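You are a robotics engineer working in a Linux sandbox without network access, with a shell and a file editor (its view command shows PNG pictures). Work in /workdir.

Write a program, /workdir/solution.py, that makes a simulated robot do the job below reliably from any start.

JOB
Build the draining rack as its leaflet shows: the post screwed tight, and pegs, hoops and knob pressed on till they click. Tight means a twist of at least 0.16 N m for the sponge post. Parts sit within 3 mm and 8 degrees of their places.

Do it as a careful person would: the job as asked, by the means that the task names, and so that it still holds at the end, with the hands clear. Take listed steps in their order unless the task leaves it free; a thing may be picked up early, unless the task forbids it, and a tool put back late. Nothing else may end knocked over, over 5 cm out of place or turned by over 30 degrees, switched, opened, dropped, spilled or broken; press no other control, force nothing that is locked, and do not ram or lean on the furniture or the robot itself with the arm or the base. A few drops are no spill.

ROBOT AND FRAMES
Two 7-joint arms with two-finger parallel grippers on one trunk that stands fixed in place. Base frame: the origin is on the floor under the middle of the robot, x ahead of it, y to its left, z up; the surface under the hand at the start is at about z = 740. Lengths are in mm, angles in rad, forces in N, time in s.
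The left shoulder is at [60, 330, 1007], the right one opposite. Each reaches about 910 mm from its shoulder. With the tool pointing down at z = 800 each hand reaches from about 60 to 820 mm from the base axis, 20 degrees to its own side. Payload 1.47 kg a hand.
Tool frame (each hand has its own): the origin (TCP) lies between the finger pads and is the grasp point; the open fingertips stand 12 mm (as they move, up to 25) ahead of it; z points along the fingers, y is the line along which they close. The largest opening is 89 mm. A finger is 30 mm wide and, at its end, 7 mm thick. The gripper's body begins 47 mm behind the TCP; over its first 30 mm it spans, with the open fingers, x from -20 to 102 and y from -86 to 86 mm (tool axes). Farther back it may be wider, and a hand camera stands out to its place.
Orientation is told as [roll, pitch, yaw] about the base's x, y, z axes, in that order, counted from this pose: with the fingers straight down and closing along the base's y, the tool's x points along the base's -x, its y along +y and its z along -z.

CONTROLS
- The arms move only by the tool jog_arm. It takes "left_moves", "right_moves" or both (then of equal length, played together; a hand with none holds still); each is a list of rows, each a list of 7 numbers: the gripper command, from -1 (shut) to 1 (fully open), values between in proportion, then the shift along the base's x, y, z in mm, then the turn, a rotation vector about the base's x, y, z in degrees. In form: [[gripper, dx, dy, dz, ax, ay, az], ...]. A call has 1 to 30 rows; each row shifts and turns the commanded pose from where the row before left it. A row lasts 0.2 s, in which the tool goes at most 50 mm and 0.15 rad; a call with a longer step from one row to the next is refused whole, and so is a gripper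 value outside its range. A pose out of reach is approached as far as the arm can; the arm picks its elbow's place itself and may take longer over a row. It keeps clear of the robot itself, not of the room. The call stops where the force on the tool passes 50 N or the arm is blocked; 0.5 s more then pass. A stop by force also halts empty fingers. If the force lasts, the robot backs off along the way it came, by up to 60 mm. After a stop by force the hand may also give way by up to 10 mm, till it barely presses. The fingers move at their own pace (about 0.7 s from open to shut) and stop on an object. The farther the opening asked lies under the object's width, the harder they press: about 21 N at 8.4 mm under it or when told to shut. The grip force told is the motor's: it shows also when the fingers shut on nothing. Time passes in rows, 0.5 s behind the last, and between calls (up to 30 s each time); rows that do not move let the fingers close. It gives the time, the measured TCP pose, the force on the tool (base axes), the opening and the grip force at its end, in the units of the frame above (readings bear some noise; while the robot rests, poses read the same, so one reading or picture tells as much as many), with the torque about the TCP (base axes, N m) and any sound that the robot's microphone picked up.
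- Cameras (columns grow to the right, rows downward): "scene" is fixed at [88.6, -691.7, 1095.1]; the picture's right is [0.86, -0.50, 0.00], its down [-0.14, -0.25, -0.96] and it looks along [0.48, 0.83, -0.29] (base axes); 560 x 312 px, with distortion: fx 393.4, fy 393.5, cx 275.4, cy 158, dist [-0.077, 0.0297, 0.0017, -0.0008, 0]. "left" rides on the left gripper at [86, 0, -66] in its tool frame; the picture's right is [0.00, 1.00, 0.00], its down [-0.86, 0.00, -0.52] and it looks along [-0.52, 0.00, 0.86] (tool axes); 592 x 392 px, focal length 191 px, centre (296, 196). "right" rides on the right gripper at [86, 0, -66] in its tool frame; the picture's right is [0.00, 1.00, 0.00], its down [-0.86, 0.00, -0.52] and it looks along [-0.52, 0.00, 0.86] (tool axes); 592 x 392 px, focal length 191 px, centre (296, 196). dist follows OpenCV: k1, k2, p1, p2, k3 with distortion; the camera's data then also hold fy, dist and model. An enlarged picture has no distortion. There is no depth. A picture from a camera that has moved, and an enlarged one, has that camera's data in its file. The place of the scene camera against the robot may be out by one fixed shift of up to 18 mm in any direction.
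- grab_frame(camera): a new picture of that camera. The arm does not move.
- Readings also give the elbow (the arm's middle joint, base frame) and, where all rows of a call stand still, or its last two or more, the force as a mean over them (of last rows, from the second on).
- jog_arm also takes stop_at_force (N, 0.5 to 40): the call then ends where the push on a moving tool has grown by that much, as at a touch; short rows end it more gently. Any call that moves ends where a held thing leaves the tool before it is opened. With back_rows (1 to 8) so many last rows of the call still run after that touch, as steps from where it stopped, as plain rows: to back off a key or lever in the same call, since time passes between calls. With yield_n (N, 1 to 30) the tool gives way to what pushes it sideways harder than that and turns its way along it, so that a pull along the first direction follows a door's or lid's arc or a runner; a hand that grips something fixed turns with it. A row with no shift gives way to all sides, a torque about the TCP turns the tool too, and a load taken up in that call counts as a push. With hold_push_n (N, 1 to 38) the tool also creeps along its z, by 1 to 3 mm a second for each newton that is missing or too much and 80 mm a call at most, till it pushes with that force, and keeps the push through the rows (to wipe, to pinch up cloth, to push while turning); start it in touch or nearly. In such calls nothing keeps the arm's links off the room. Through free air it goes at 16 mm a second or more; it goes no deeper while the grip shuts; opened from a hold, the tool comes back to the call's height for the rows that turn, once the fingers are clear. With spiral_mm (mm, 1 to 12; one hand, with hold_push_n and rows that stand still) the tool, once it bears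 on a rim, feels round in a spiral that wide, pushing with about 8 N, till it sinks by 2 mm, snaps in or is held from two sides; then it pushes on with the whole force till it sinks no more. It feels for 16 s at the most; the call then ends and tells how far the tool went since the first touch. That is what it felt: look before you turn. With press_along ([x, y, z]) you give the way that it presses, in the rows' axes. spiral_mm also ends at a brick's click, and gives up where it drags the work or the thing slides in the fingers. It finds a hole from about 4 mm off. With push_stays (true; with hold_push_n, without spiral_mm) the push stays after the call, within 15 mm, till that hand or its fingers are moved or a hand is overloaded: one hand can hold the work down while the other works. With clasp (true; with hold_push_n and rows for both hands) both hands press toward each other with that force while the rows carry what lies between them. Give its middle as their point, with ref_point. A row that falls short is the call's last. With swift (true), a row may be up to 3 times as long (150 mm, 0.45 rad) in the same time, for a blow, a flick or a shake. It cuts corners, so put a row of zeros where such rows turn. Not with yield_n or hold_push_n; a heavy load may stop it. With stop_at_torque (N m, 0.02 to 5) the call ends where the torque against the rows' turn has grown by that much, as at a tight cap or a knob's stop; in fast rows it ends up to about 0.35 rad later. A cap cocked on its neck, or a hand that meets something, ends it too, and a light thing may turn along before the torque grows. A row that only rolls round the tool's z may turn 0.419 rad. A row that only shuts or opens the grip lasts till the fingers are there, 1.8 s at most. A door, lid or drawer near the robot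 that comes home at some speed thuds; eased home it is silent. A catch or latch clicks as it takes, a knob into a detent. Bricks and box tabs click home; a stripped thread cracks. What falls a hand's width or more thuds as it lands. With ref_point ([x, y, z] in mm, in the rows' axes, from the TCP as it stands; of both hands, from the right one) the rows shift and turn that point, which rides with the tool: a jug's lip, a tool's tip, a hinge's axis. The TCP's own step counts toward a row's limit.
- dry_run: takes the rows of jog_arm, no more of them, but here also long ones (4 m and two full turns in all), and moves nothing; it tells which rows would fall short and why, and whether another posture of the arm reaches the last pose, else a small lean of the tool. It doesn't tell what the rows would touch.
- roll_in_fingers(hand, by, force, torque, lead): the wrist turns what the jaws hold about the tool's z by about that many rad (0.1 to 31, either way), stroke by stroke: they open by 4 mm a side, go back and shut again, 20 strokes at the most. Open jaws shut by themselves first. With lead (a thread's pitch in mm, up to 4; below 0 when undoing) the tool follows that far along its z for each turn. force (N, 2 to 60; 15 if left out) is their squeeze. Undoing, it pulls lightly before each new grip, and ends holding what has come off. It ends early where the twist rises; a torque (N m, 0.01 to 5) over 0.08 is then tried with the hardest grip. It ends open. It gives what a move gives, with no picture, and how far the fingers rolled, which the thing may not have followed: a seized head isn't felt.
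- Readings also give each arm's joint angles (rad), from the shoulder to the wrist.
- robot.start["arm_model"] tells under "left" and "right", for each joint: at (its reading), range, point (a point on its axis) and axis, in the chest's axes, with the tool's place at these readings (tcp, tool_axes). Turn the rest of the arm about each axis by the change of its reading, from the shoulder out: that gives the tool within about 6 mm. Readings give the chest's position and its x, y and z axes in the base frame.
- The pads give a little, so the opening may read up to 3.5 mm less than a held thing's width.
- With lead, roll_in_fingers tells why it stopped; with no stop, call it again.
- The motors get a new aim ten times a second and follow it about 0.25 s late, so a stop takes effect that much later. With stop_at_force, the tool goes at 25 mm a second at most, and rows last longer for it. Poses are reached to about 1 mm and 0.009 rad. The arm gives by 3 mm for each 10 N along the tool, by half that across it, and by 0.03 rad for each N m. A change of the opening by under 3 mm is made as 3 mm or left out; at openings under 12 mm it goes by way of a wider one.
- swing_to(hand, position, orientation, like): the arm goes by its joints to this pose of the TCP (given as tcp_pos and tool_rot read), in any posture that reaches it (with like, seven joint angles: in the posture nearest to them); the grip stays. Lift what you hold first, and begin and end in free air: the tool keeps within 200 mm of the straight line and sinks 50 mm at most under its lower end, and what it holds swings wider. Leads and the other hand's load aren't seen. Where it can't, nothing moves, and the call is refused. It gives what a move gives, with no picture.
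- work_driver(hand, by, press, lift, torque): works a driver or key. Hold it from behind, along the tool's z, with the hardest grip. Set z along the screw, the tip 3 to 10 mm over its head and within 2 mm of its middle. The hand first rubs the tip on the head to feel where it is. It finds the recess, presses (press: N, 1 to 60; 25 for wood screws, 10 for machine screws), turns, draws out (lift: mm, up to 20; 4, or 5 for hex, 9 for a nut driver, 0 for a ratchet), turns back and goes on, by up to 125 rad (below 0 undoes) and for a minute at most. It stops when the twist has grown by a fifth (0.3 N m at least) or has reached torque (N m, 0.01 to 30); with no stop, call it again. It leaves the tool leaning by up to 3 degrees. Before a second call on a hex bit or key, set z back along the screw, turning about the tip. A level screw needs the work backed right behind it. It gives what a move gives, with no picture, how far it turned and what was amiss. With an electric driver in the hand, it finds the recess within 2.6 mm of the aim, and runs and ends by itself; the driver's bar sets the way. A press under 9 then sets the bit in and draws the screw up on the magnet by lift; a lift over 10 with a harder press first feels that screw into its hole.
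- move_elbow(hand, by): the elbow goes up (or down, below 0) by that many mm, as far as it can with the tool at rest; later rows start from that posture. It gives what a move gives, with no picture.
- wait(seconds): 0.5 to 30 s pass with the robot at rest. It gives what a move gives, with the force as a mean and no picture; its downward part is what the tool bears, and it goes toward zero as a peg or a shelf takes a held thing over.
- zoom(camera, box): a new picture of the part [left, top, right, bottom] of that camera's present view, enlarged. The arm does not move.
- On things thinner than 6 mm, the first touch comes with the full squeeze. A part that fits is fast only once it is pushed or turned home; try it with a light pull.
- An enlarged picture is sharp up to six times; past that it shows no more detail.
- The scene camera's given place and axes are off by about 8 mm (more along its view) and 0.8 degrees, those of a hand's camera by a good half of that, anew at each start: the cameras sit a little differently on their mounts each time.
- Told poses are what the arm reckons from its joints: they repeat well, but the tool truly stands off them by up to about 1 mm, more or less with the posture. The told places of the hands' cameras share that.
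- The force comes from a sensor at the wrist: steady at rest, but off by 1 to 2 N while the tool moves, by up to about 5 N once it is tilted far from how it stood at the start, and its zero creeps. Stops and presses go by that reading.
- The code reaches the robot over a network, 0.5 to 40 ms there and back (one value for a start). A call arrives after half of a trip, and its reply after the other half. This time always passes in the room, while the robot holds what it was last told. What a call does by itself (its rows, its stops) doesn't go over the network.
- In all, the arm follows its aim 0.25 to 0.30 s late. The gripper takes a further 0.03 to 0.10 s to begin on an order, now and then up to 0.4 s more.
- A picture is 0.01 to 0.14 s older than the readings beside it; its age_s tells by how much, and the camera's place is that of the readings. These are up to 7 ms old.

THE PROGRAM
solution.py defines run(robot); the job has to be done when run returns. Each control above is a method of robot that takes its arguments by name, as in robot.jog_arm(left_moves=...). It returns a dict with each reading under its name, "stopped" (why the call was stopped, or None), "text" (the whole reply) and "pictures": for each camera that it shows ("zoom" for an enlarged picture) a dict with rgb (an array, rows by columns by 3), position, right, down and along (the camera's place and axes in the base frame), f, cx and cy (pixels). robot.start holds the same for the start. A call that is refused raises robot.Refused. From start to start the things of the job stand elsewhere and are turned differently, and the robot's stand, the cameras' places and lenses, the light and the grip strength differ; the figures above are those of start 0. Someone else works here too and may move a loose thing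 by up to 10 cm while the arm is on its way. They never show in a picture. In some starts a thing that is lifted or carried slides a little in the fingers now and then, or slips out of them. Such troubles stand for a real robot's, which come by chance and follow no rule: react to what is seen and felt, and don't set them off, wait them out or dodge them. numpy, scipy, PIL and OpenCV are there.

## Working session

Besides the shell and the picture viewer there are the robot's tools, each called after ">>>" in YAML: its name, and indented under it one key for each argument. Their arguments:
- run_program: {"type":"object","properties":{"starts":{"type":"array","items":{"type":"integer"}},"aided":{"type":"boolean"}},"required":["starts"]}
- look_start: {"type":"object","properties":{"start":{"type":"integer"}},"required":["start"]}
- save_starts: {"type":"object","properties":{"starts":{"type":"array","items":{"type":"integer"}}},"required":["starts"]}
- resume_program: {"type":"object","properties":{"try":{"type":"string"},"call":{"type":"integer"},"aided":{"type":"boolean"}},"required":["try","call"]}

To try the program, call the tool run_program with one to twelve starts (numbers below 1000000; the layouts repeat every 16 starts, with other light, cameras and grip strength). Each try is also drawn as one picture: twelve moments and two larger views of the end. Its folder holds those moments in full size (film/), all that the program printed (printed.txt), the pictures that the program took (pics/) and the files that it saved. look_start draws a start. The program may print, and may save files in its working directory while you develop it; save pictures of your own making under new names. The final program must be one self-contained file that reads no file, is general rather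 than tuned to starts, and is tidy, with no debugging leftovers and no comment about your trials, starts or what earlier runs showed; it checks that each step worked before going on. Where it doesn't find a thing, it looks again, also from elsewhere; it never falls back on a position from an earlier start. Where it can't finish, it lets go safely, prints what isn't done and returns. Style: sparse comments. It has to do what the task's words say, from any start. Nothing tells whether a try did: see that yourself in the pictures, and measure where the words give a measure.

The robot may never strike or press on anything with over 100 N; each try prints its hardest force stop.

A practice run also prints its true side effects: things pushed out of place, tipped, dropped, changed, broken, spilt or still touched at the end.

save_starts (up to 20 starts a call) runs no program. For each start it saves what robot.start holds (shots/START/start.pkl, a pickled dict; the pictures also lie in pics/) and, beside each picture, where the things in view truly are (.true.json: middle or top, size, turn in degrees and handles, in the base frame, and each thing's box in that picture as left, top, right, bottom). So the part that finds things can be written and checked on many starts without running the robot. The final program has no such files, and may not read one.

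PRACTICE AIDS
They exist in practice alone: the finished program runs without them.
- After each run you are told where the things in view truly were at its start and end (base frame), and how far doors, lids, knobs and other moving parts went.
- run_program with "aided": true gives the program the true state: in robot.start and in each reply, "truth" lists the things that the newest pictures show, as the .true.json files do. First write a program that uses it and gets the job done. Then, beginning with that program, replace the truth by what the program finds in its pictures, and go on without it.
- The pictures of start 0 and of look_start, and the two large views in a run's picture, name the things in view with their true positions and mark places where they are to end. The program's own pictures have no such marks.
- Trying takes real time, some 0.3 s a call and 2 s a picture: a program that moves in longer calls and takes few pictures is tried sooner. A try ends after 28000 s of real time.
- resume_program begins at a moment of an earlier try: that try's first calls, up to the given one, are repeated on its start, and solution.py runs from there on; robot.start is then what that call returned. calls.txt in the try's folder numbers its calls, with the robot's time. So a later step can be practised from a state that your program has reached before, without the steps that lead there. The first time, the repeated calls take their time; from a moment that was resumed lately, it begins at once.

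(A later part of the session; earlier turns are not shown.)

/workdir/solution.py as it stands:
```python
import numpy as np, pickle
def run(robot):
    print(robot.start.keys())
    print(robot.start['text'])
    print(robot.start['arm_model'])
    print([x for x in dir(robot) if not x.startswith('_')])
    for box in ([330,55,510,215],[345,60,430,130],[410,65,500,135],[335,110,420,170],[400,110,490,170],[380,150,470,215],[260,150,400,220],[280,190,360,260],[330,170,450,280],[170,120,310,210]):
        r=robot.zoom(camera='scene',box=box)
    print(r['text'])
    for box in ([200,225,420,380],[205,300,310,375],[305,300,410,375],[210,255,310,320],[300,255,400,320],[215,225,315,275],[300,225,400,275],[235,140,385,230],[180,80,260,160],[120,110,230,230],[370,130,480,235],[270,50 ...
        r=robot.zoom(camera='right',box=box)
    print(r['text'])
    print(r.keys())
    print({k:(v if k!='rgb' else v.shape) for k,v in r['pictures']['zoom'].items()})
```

View /tmp/all0.png

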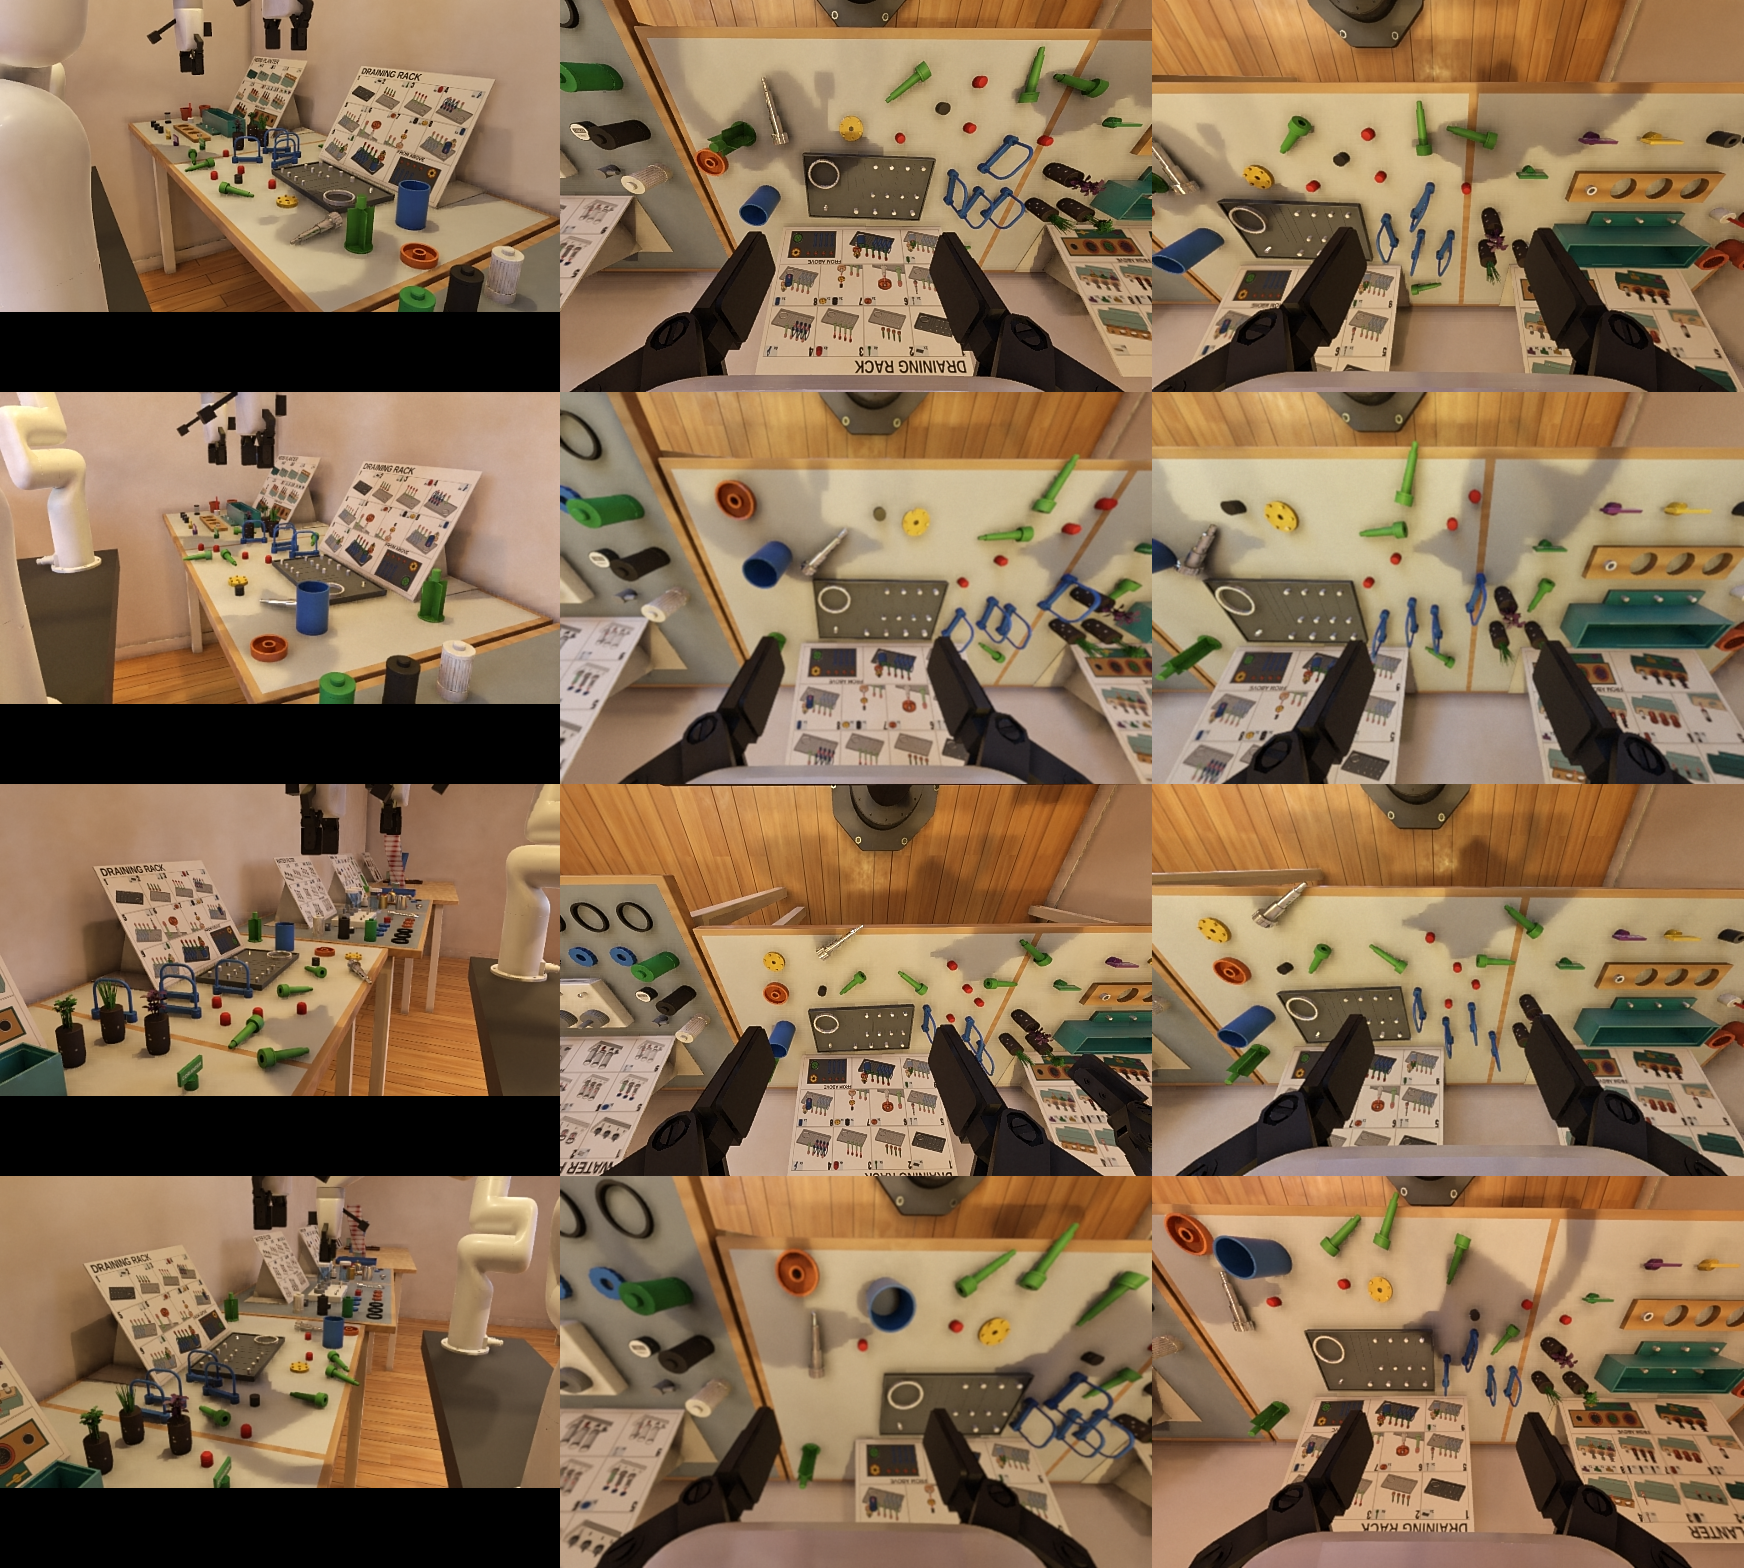

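View /tmp/all2.png

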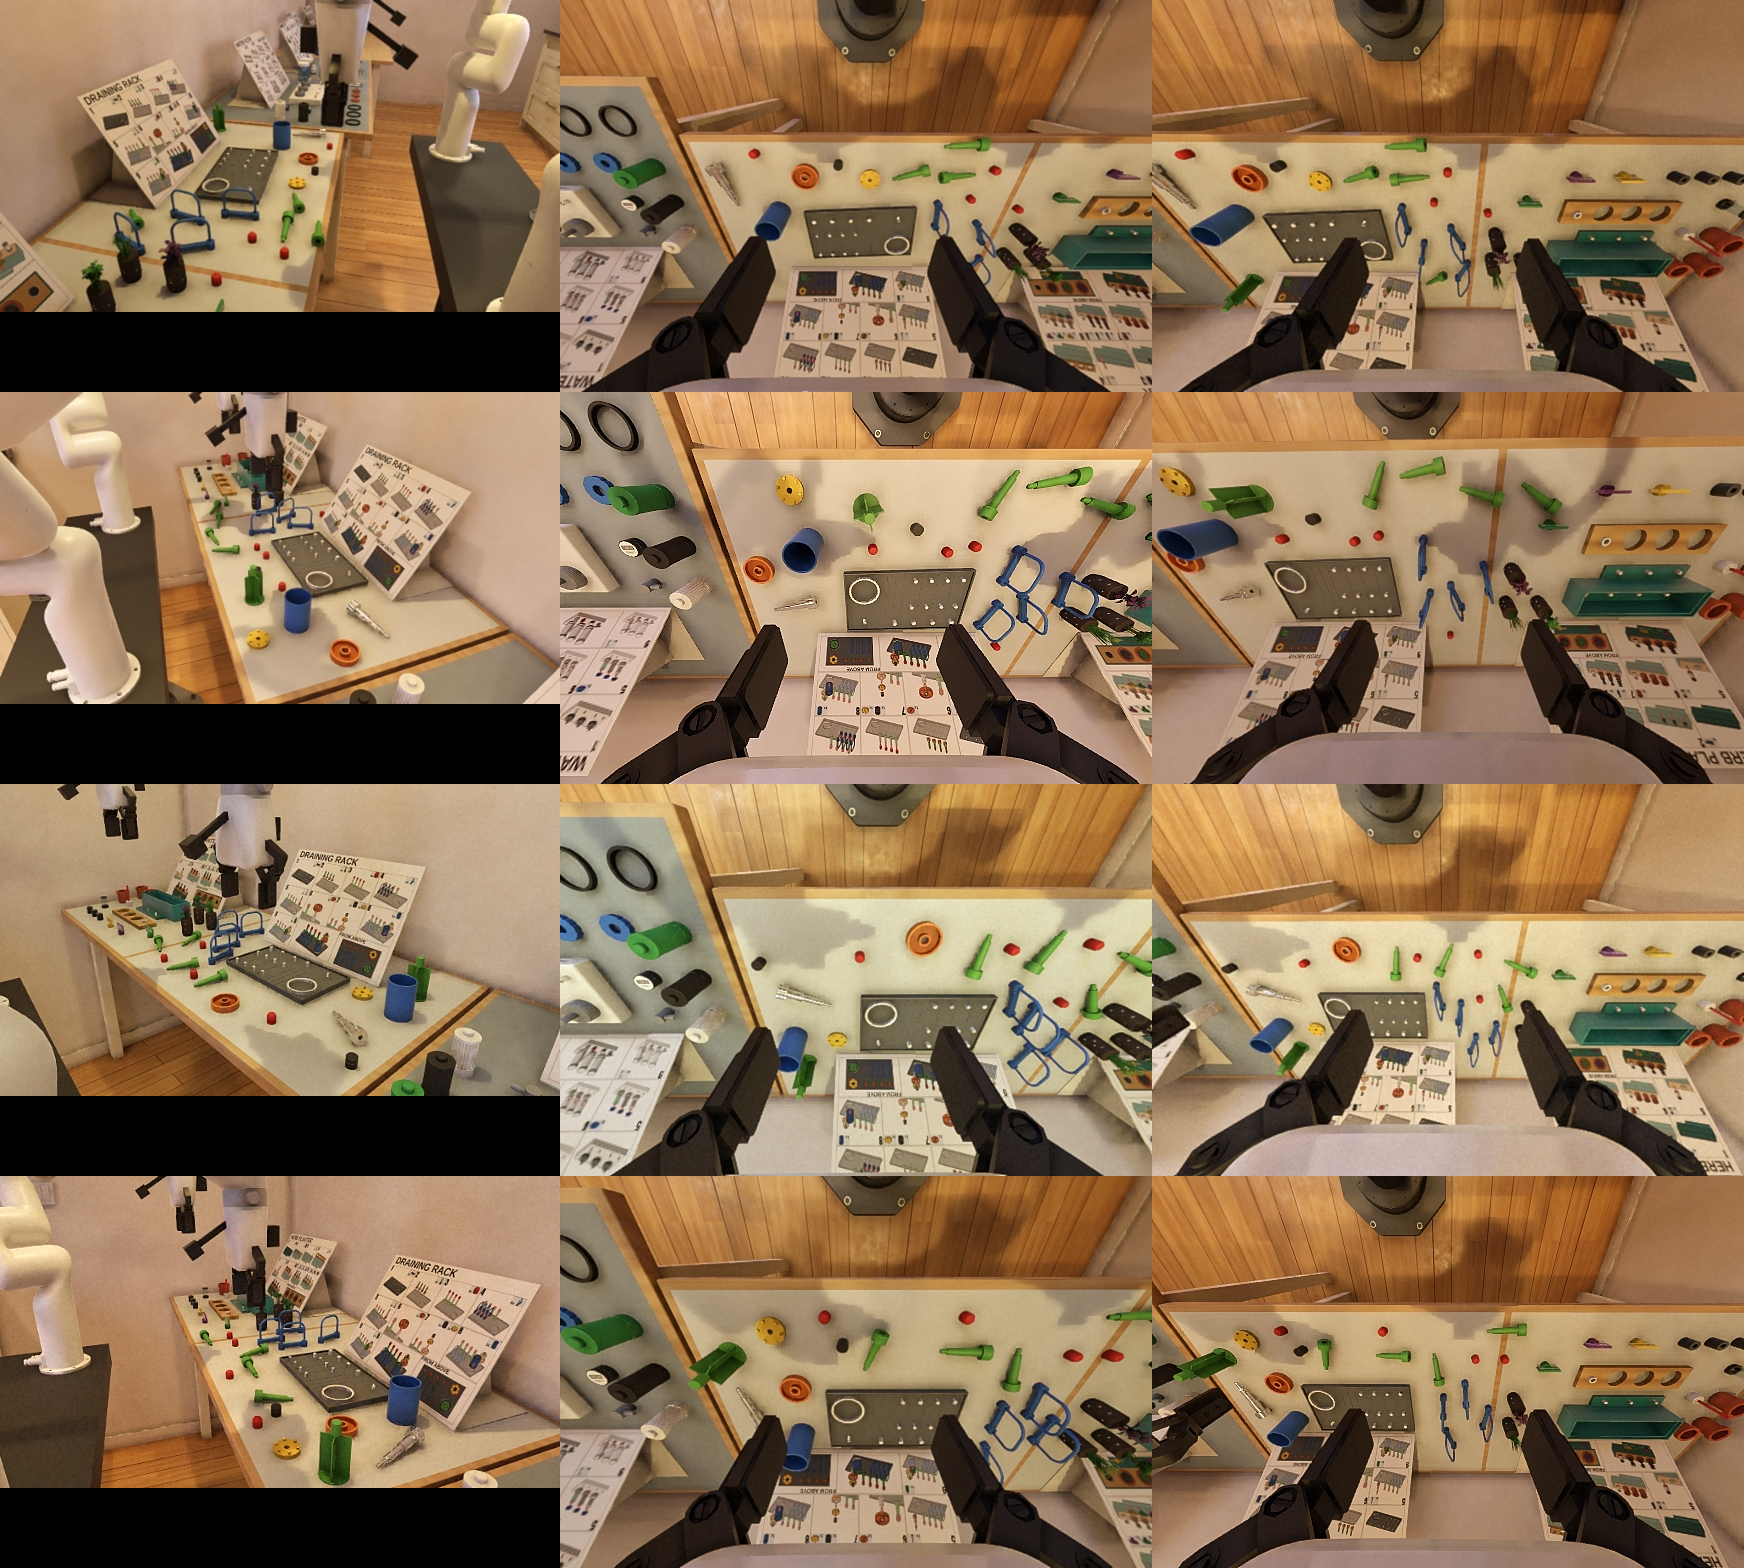

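```bash
cd /workdir; mkdir -p dev; cat > dev/lib0.py <<'EOF'
import numpy as np, pickle, cv2, time
from scipy.spatial.transform import Rotation as Rot
R0=np.diag([-1.,1.,-1.])
def rot(axis,deg):
    a=np.array(axis,float); return Rot.from_rotvec(a/np.linalg.norm(a)*np.radians(deg)).as_matrix()
X,Y,Z=np.eye(3)
def rpy2R(r): return Rot.from_euler('xyz',r).as_matrix()@R0
def R2rpy(R): return Rot.from_matrix(R@R0).as_euler('xyz')
class Bot:
    def __init__(s,robot):
        s.r=robot; s.last=dict(robot.start); s.grip={'left':1.,'right':1.}; s.pics=[]
        s.cmd={h:s.pose(h) for h in ('left','right')}
    def pose(s,h): return np.array(s.last[h+'_tcp_pos'],float), rpy2R(s.last[h+'_tool_rot'])
    def call(s,name,**k):
        r=getattr(s.r,name)(**k); s.last.update(r); return r
    def rows(s,h,p,R,g,step=45,turn=8,n=1):
        p0,Ra=s.pose(h); d=np.array(p,float)-p0; rv=Rot.from_matrix(R@Ra.T).as_rotvec(degrees=True)
        n=int(max(n,np.ceil(np.linalg.norm(d)/step),np.ceil(np.linalg.norm(rv)/turn)))
        return [[g,*(d/n),*(rv/n)]]*n
    def move(s,h,p,R=None,g=None,step=45,turn=8,n=1,**k):
        if R is None: R=s.pose(h)[1]
        if g is not None: s.grip[h]=g
        rows=s.rows(h,p,R,s.grip[h],step,turn,n)
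        for i in range(0,len(rows),30):
            r=s.call('jog_arm',**{h+'_moves':[[float(v) for v in x] for x in rows[i:i+30]]},**k)
            if r['stopped']: print('stopped',r['stopped']); break
        return r
    def zoom(s,h,box,tag=''):
        r=s.r.zoom(camera=h,box=[float(b) for b in box]); p=r['pictures']['zoom']; s.pics.append((tag,p)); return p
    def zoom_at(s,h,P,w,tag='',cam=None):
        c=cam or s.r.grab_frame(camera=h)['pictures'][h]
        u,v=proj(c,P); hh=w*392/592
        u=np.clip(u,w/2,592-w/2); v=np.clip(v,hh/2,392-hh/2)
        return s.zoom(h,[u-w/2,v-hh/2,u+w/2,v+hh/2],tag)
    def look(s,h,P,dist,elev,az,g=None):
        "camera looks at P from dist, along azimuth az, elev below the horizon"
        R=rot(Z,az)@rot(Y,elev-58.9)@R0
        along=R@np.array([-0.517,0,0.856])
        p=np.array(P)-along*dist-R@np.array([86,0,-66.])
        return s.move(h,p,R,g)
def proj(c,P):
    d=np.array(P,float)-c['position']; z=d@c['along']
    return c['cx']+c['f']*(d@c['right'])/z, c['cy']+c['f']*(d@c['down'])/z
EOF
cat dev/lib0.py > solution.py; cat >> solution.py <<'EOF'
def run(robot):
    b=Bot(robot)
    r=b.move('right',[600,0,1000],rot(Y,-25)@R0)
    print(r['text']); print(r.keys()); print(r['pictures'].keys())
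    b.move('right',[680,0,940],rot(Y,-10)@R0,g=1)
    robot.grab_frame(camera='right')
    for v in (60,130,200,270):
        for u in (120,210,300,390):
            b.zoom('right',[u,v,u+110,v+73])
    b.move('right',[720,0,1020],rot(Y,-10)@R0,g=1)
    robot.grab_frame(camera='right')
    for v in (60,130,200,270):
        for u in (120,210,300,390):
            b.zoom('right',[u,v,u+110,v+73])
EOF
```

```text
(no output)
```

>>> run_program:
  starts: [0]

```text
start 0: the program ran to its end; ended at 5 s after 37 calls; force stops 0; side effects: none; picture: runs/003_start0/film.png
truly, at the start (base frame, mm): draining rack base middle [637.0, 6.0, 752.0], turned -92.0 degrees; peg tip middle [421.0, 197.0, 750.0], turned 54.0 degrees; peg tip middle [519.0, 69.0, 750.0], turned -105.0 degrees; peg tip middle [498.0, 203.0, 750.0], turned -26.0 degrees; peg tip middle [523.0, 363.0, 750.0], turned -176.0 degrees; cutlery beaker middle [660.0, -231.0, 780.0], turned -94.0 degrees; cutlery divider middle [514.0, -248.0, 788.0], turned -19.0 degrees; sponge dish middle [572.0, -330.0, 747.0], turned 80.0 degrees; brush hanger middle [501.0, -29.0, 747.0], turned -171.0 degrees; plate hoop middle [552.0, 277.0, 779.0], turned -119.0 degrees; plate hoop middle [675.0, 321.0, 779.0], turned -112.0 degrees; plate hoop middle [674.0, 258.0, 779.0], turned -106.0 degrees; plate hoop middle [632.0, 200.0, 779.0], turned -84.0 degrees; cup peg middle [833.0, 269.0, 750.0], turned 43.0 degrees; cup peg middle [427.0, 68.0, 750.0], turned -108.0 degrees; cup peg middle [412.0, 286.0, 750.0], turned -177.0 degrees
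truly, at the end (base frame, mm): draining rack base middle [637.0, 6.0, 752.0], turned -92.0 degrees; peg tip middle [421.0, 197.0, 750.0], turned 54.0 degrees; peg tip middle [519.0, 69.0, 750.0], turned -105.0 degrees; peg tip middle [498.0, 203.0, 750.0], turned -26.0 degrees; peg tip middle [523.0, 363.0, 750.0], turned -176.0 degrees; cutlery beaker middle [660.0, -231.0, 780.0], turned -94.0 degrees; cutlery divider middle [514.0, -248.0, 788.0], turned -19.0 degrees; sponge dish middle [572.0, -330.0, 747.0], turned 80.0 degrees; brush hanger middle [501.0, -29.0, 747.0], turned -171.0 degrees; plate hoop middle [552.0, 277.0, 779.0], turned -119.0 degrees; plate hoop middle [675.0, 321.0, 779.0], turned -112.0 degrees; plate hoop middle [674.0, 258.0, 779.0], turned -106.0 degrees; plate hoop middle [632.0, 200.0, 779.0], turned -84.0 degrees; cup peg middle [833.0, 269.0, 750.0], turned 43.0 degrees; cup peg middle [427.0, 68.0, 750.0], turned -108.0 degrees; cup peg middle [412.0, 286.0, 750.0], turned -177.0 degrees
t: 1.5
left_tcp_pos: [420.9, 328.6, 1007.7]
left_tool_rot: [0.0, 0.0, 0.0]
left_contact_force: [-0.1, 0.2, 0.0]
left_ft_torque: [-0.03, -0.01, 0.0]
left_grip_width: 88.9
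left_finger_force: 0.0
left_joint angles: [1.316, -0.86, -0.962, 2.257, -0.674, 1.494, -2.515]
left_elbow: [50.9, 537.0, 1220.9]
right_tcp_pos: [600.5, 0.3, 1000.0]
right_tool_rot: [0.004, -0.431, -0.005]
right_contact_force: [-0.6, 0.8, 1.2]
right_ft_torque: [-0.11, 0.01, -0.06]
right_grip_width: 88.9
right_finger_force: 0.0
right_joint angles: [0.319, 0.304, 0.34, 1.702, -0.471, 0.846, -2.25]
right_elbow: [181.8, -271.0, 1272.0]
right joints allow a turn about the tool's z of: [6.109, -0.873]
chest position: [0.0, 0.2, 1006.9]
chest axes: [[1.0, 0.0, 0.0], [0.0, 1.0, 0.0], [0.0, 0.0, 1.0]]
dict_keys(['stopped', 'text', 't', 'left_tcp_pos', 'left_tool_rot', 'left_contact_force', 'left_ft_torque', 'left_grip_width', 'left_finger_force', 'left_joint angles', 'left_elbow', 'right_tcp_pos', 'right_tool_rot', 'right_contact_force', 'right_ft_torque', 'right_grip_width', 'right_finger_force', 'right_joint angles', 'right_elbow', "right joints allow a turn about the tool's z of", 'chest position', 'chest axes', 'pictures'])
dict_keys([])
```

```bash
cd /workdir; ls runs/003_start0/pics/*.png | head -40; cat > dev/mont.py <<'EOF'
import sys, cv2, numpy as np, glob
def mont(files,cols,out,scale=1.0,rot=False):
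    ims=[]
    for f in files:
        im=cv2.imread(f) if isinstance(f,str) else f
        if rot: im=cv2.rotate(im,cv2.ROTATE_180)
        im=cv2.resize(im,None,fx=scale,fy=scale,interpolation=cv2.INTER_AREA if scale<1 else cv2.INTER_CUBIC)
        if isinstance(f,str): cv2.putText(im,f.split('/')[-1][:-4],(3,14),0,0.5,(255,255,255),1)
        ims.append(im)
    H=max(i.shape[0] for i in ims); W=max(i.shape[1] for i in ims)
    ims=[cv2.copyMakeBorder(i,0,H-i.shape[0],0,W-i.shape[1],0) for i in ims]
    while len(ims)%cols: ims.append(ims[0]*0)
    cv2.imwrite(out,np.vstack([np.hstack(ims[i:i+cols]) for i in range(0,len(ims),cols)]))
if __name__=='__main__':
    run=glob.glob(f'/workdir/runs/{sys.argv[1]}*')[0]; cols=int(sys.argv[2]); sc=float(sys.argv[3])
    fs=[]
    for a in sys.argv[4:]:
        lo,_,hi=a.partition('-')
        for i in range(int(lo),int(hi or lo)+1): fs+=sorted(glob.glob(f'{run}/pics/{i:03d}_*.png'))
    mont(fs,cols,'/tmp/m.png',abs(sc),sc<0)
EOF
python3 - <<'EOF'
import sys; sys.path.insert(0,'dev')
from mont import *
fs=sorted(glob.glob('runs/003_start0/pics/*_right.png'))[1:]
mont(fs,2,'/tmp/m.png',1.4,True)
EOF
```

```text
runs/003_start0/pics/000_left.png
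runs/003_start0/pics/000_right.png
runs/003_start0/pics/000_scene.png
runs/003_start0/pics/003_right.png
runs/003_start0/pics/004_zoom.png
runs/003_start0/pics/005_zoom.png
runs/003_start0/pics/006_zoom.png
runs/003_start0/pics/007_zoom.png
runs/003_start0/pics/008_zoom.png
runs/003_start0/pics/009_zoom.png
runs/003_start0/pics/010_zoom.png
runs/003_start0/pics/011_zoom.png
runs/003_start0/pics/012_zoom.png
runs/003_start0/pics/013_zoom.png
runs/003_start0/pics/014_zoom.png
runs/003_start0/pics/015_zoom.png
runs/003_start0/pics/016_zoom.png
runs/003_start0/pics/017_zoom.png
runs/003_start0/pics/018_zoom.png
runs/003_start0/pics/019_zoom.png
runs/003_start0/pics/021_right.png
runs/003_start0/pics/022_zoom.png
runs/003_start0/pics/023_zoom.png
runs/003_start0/pics/024_zoom.png
runs/003_start0/pics/025_zoom.png
runs/003_start0/pics/026_zoom.png
runs/003_start0/pics/027_zoom.png
runs/003_start0/pics/028_zoom.png
runs/003_start0/pics/029_zoom.png
runs/003_start0/pics/030_zoom.png
runs/003_start0/pics/031_zoom.png
runs/003_start0/pics/032_zoom.png
runs/003_start0/pics/033_zoom.png
runs/003_start0/pics/034_zoom.png
runs/003_start0/pics/035_zoom.png
runs/003_start0/pics/036_zoom.png
runs/003_start0/pics/037_zoom.png
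```

View /tmp/m.png

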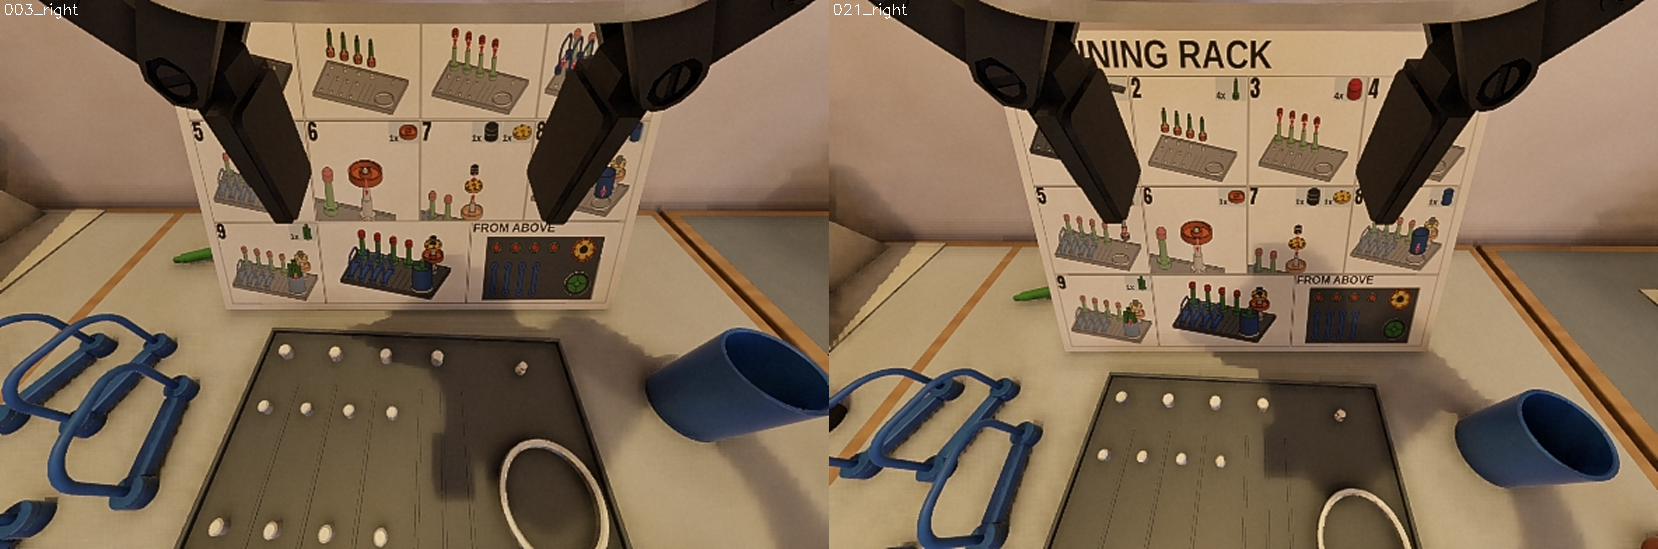

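```bash
cd /workdir; python3 - <<'EOF'
import cv2, json, numpy as np
def stitch(ids,S=5):
    out=np.zeros((392*S,592*S,3),np.uint8)
    for i in ids:
        c=json.load(open(f'runs/003_start0/pics/{i:03d}_zoom.json')); im=cv2.imread(f'runs/003_start0/pics/{i:03d}_zoom.png')
        k=191.3*S/c['f']
        M=np.array([[k,0,296*S-k*c['cx']],[0,k,196*S-k*c['cy']]])
        w=cv2.warpAffine(im,M,out.shape[1::-1]); m=cv2.warpAffine(np.ones(im.shape[:2],np.uint8),M,out.shape[1::-1],flags=cv2.INTER_NEAREST)
        m=cv2.erode(m,np.ones((3,3)))
        out[m>0]=w[m>0]
    return cv2.rotate(out,cv2.ROTATE_180)
a=stitch(range(4,20)); b=stitch(range(22,38))
cv2.imwrite('/tmp/a.png',a[250:1150,700:2300]); cv2.imwrite('/tmp/b.png',b[250:1250,700:2350])
EOF
```

```text
(no output)
```

View /tmp/a.png

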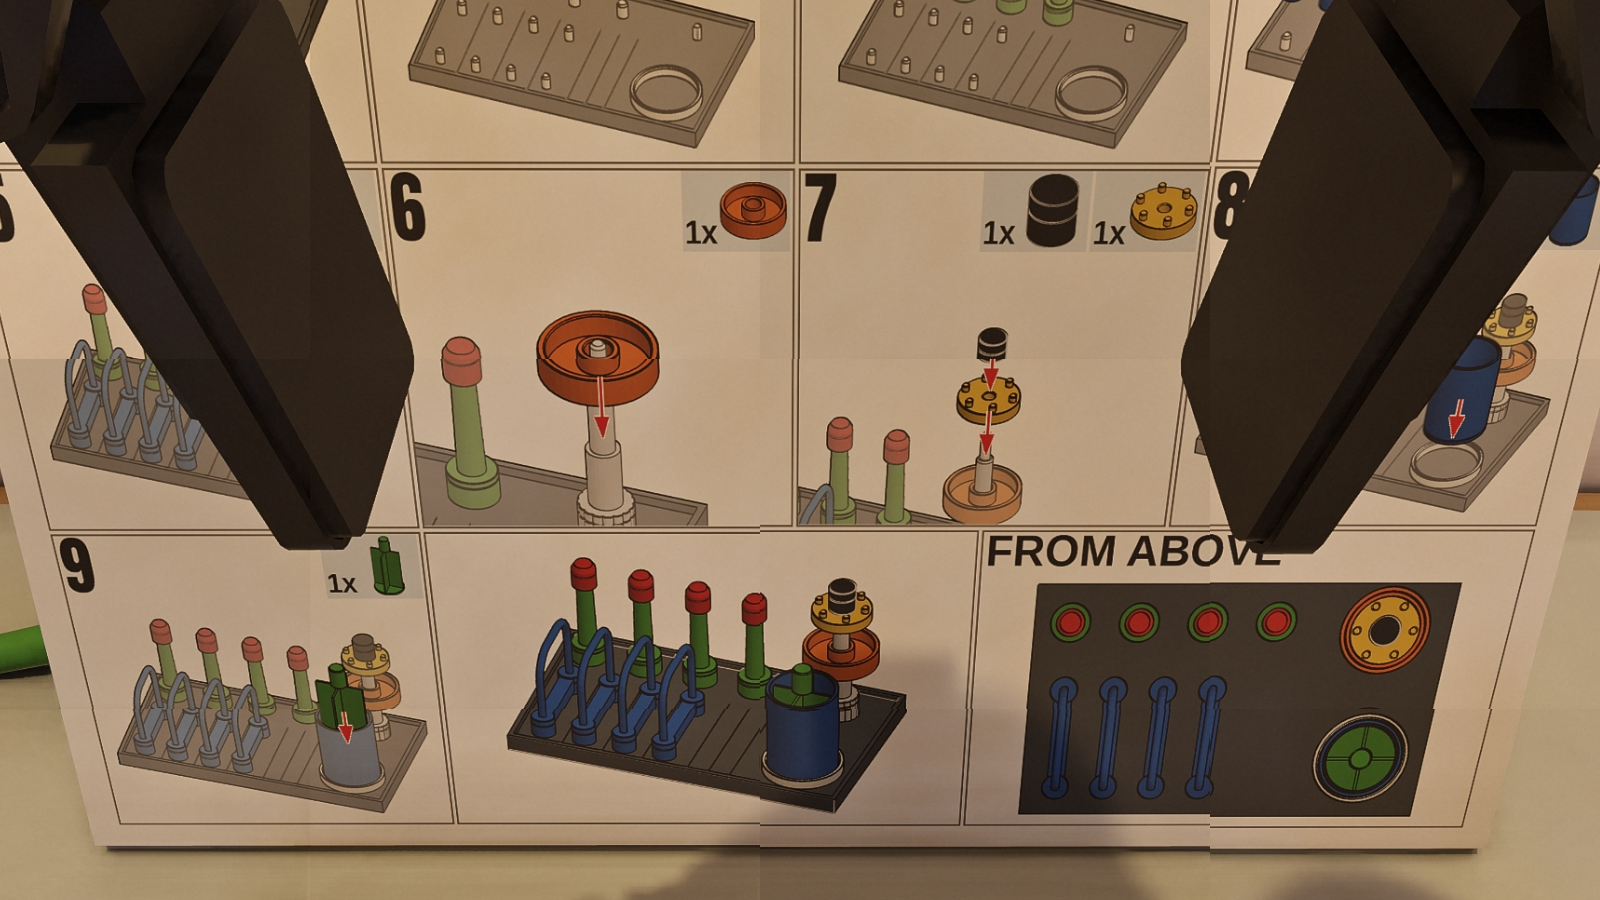

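View /tmp/b.png

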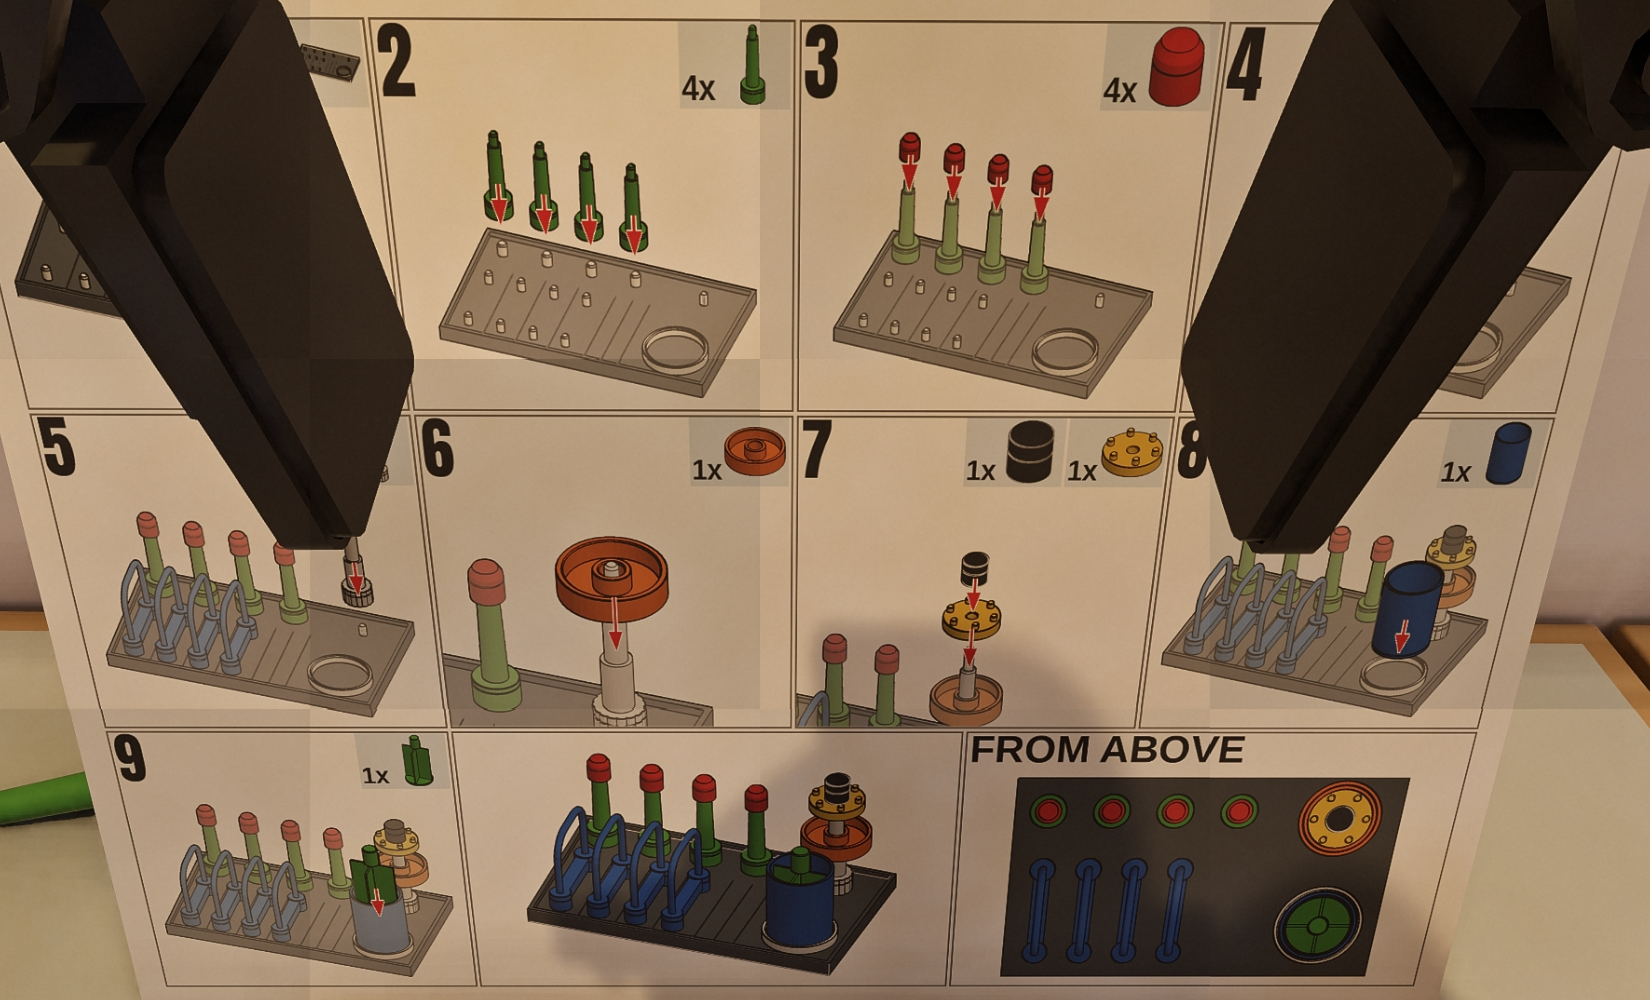

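```bash
cd /workdir; cat dev/lib0.py > solution.py; cat >> solution.py <<'EOF'
def run(robot):
    b=Bot(robot)
    log=[]
    def shot(h,P,w,tag):
        p=b.zoom_at(h,P,w,tag)
        log.append(dict(tag=tag,h=h,pic=p,pose=b.pose(h),q=b.last[h+'_joint angles'],width=b.last[h+'_grip_width']))
    b.move('left',[400,520,1050])
    B=np.array([637,6,750.])
    for az,el,d,off in ((0,85,230,-20),(-50,70,230,-20),(30,70,230,-20),(-100,75,230,-10),(0,55,250,-20)):
        b.look('right',B+[off,0,0],d,el,az); robot.wait(seconds=0.5); b.call('wait',seconds=0.5)
        print(az,el,b.last['right_tcp_pos'],b.last['right_tool_rot'],b.last['right_joint angles'])
        shot('right',B,330,'base')
        if az==0:
            shot('right',B+[55,100,5],100,'studs'); shot('right',B+[50,-100,5],100,'thread'); shot('right',B+[-35,-95,5],130,'ring')
    for tag,P,w in (('hanger',[501,-29,747],110),('peg',[427,68,750],170),('knob',[458,128,750],100),('tip',[519,69,750],100)):
        for el in (88,45):
            b.look('right',P,170 if el>60 else 190,el,0); b.call('wait',seconds=0.5)
            shot('right',P,w,tag)
    b.move('right',[450,-100,1000],R0)
    for tag,P,w in (('post',[470,-150,750],200),('divider',[514,-248,795],200),('dish',[572,-330,747],120),('beaker',[660,-231,785],200)):
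        for el in (88,45):
            b.look('right',P,240 if el>60 else 260,el,0); b.call('wait',seconds=0.5)
            shot('right',P,w*0.75,tag)
    b.move('right',[450,-300,1050],R0)
    b.move('left',[450,300,1050],R0)
    for az,el in ((0,88),(60,45),(-25,45)):
        P=[552,277,779]
        b.look('left',P,230,el,az); b.call('wait',seconds=0.5)
        shot('left',P,150,'hoop')
    pickle.dump(log,open('log.pkl','wb'))
EOF
```

```text
(no output)
```

>>> run_program:
  starts: [0]

```text
start 0: the program ran to its end; ended at 95 s after 117 calls; force stops 0; side effects: none; picture: runs/004_start0/film.png
truly, at the start (base frame, mm): draining rack base middle [637.0, 6.0, 752.0], turned -92.0 degrees; peg tip middle [421.0, 197.0, 750.0], turned 54.0 degrees; peg tip middle [519.0, 69.0, 750.0], turned -105.0 degrees; peg tip middle [498.0, 203.0, 750.0], turned -26.0 degrees; peg tip middle [523.0, 363.0, 750.0], turned -176.0 degrees; cutlery beaker middle [660.0, -231.0, 780.0], turned -94.0 degrees; cutlery divider middle [514.0, -248.0, 788.0], turned -19.0 degrees; sponge dish middle [572.0, -330.0, 747.0], turned 80.0 degrees; brush hanger middle [501.0, -29.0, 747.0], turned -171.0 degrees; plate hoop middle [552.0, 277.0, 779.0], turned -119.0 degrees; plate hoop middle [675.0, 321.0, 779.0], turned -112.0 degrees; plate hoop middle [674.0, 258.0, 779.0], turned -106.0 degrees; plate hoop middle [632.0, 200.0, 779.0], turned -84.0 degrees; cup peg middle [833.0, 269.0, 750.0], turned 43.0 degrees; cup peg middle [427.0, 68.0, 750.0], turned -108.0 degrees; cup peg middle [412.0, 286.0, 750.0], turned -177.0 degrees
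truly, at the end (base frame, mm): draining rack base middle [637.0, 6.0, 752.0], turned -92.0 degrees; peg tip middle [421.0, 197.0, 750.0], turned 54.0 degrees; peg tip middle [519.0, 69.0, 750.0], turned -105.0 degrees; peg tip middle [498.0, 203.0, 750.0], turned -26.0 degrees; peg tip middle [523.0, 363.0, 750.0], turned -176.0 degrees; cutlery beaker middle [660.0, -231.0, 780.0], turned -94.0 degrees; cutlery divider middle [514.0, -248.0, 788.0], turned -19.0 degrees; sponge dish middle [572.0, -330.0, 747.0], turned 80.0 degrees; brush hanger middle [501.0, -29.0, 747.0], turned -171.0 degrees; plate hoop middle [552.0, 277.0, 779.0], turned -119.0 degrees; plate hoop middle [675.0, 321.0, 779.0], turned -112.0 degrees; plate hoop middle [674.0, 258.0, 779.0], turned -106.0 degrees; plate hoop middle [632.0, 200.0, 779.0], turned -84.0 degrees; cup peg middle [833.0, 269.0, 750.0], turned 43.0 degrees; cup peg middle [427.0, 68.0, 750.0], turned -108.0 degrees; cup peg middle [412.0, 286.0, 750.0], turned -177.0 degrees
0 85 [596.4, -3.5, 945.4] [0.0, 0.306, -0.005] [0.403, 1.073, 0.351, 0.454, -0.138, 1.894, -2.548]
-50 70 [612.7, 11.2, 884.7] [0.0, 0.195, -0.869] [0.363, 0.747, 0.195, 1.222, 0.063, 1.222, -1.784]
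30 70 [610.9, 2.1, 885.1] [0.001, 0.188, 0.524] [0.372, 0.937, 0.363, 0.887, -0.272, 1.546, -3.012]
-100 75 [626.0, 1.8, 884.5] [-0.002, 0.281, -1.743] [0.408, 0.59, 0.075, 1.524, 0.241, 0.876, -1.072]
0 55 [563.5, 6.0, 895.1] [0.002, -0.065, -0.003] [0.342, 0.497, 0.316, 1.62, -0.22, 1.004, -2.407]
```

```bash
cd /workdir; ls runs/004_start0; python3 - <<'EOF'
import sys,pickle; sys.path.insert(0,'dev')
from mont import *
L=pickle.load(open('runs/004_start0/log.pkl','rb'))
for i,l in enumerate(L): print(i,l['tag'],end='; ')
ims=[l['pic']['rgb'][...,::-1].copy() for l in L]
for i,im in enumerate(ims): cv2.putText(im,str(i),(3,14),0,0.5,(255,255,255),1)
mont(ims[:9],3,'/tmp/a.png'); mont(ims[11:20],3,'/tmp/b.png'); mont(ims[20:],3,'/tmp/c.png')
EOF
```

```text
calls.txt
film
film.png
log.pkl
pics
printed.txt
solution.py
0 base; 1 studs; 2 thread; 3 ring; 4 base; 5 base; 6 base; 7 base; 8 studs; 9 thread; 10 ring; 11 hanger; 12 hanger; 13 peg; 14 peg; 15 knob; 16 knob; 17 tip; 18 tip; 19 post; 20 post; 21 divider; 22 divider; 23 dish; 24 dish; 25 beaker; 26 beaker; 27 hoop; 28 hoop; 29 hoop; 
```

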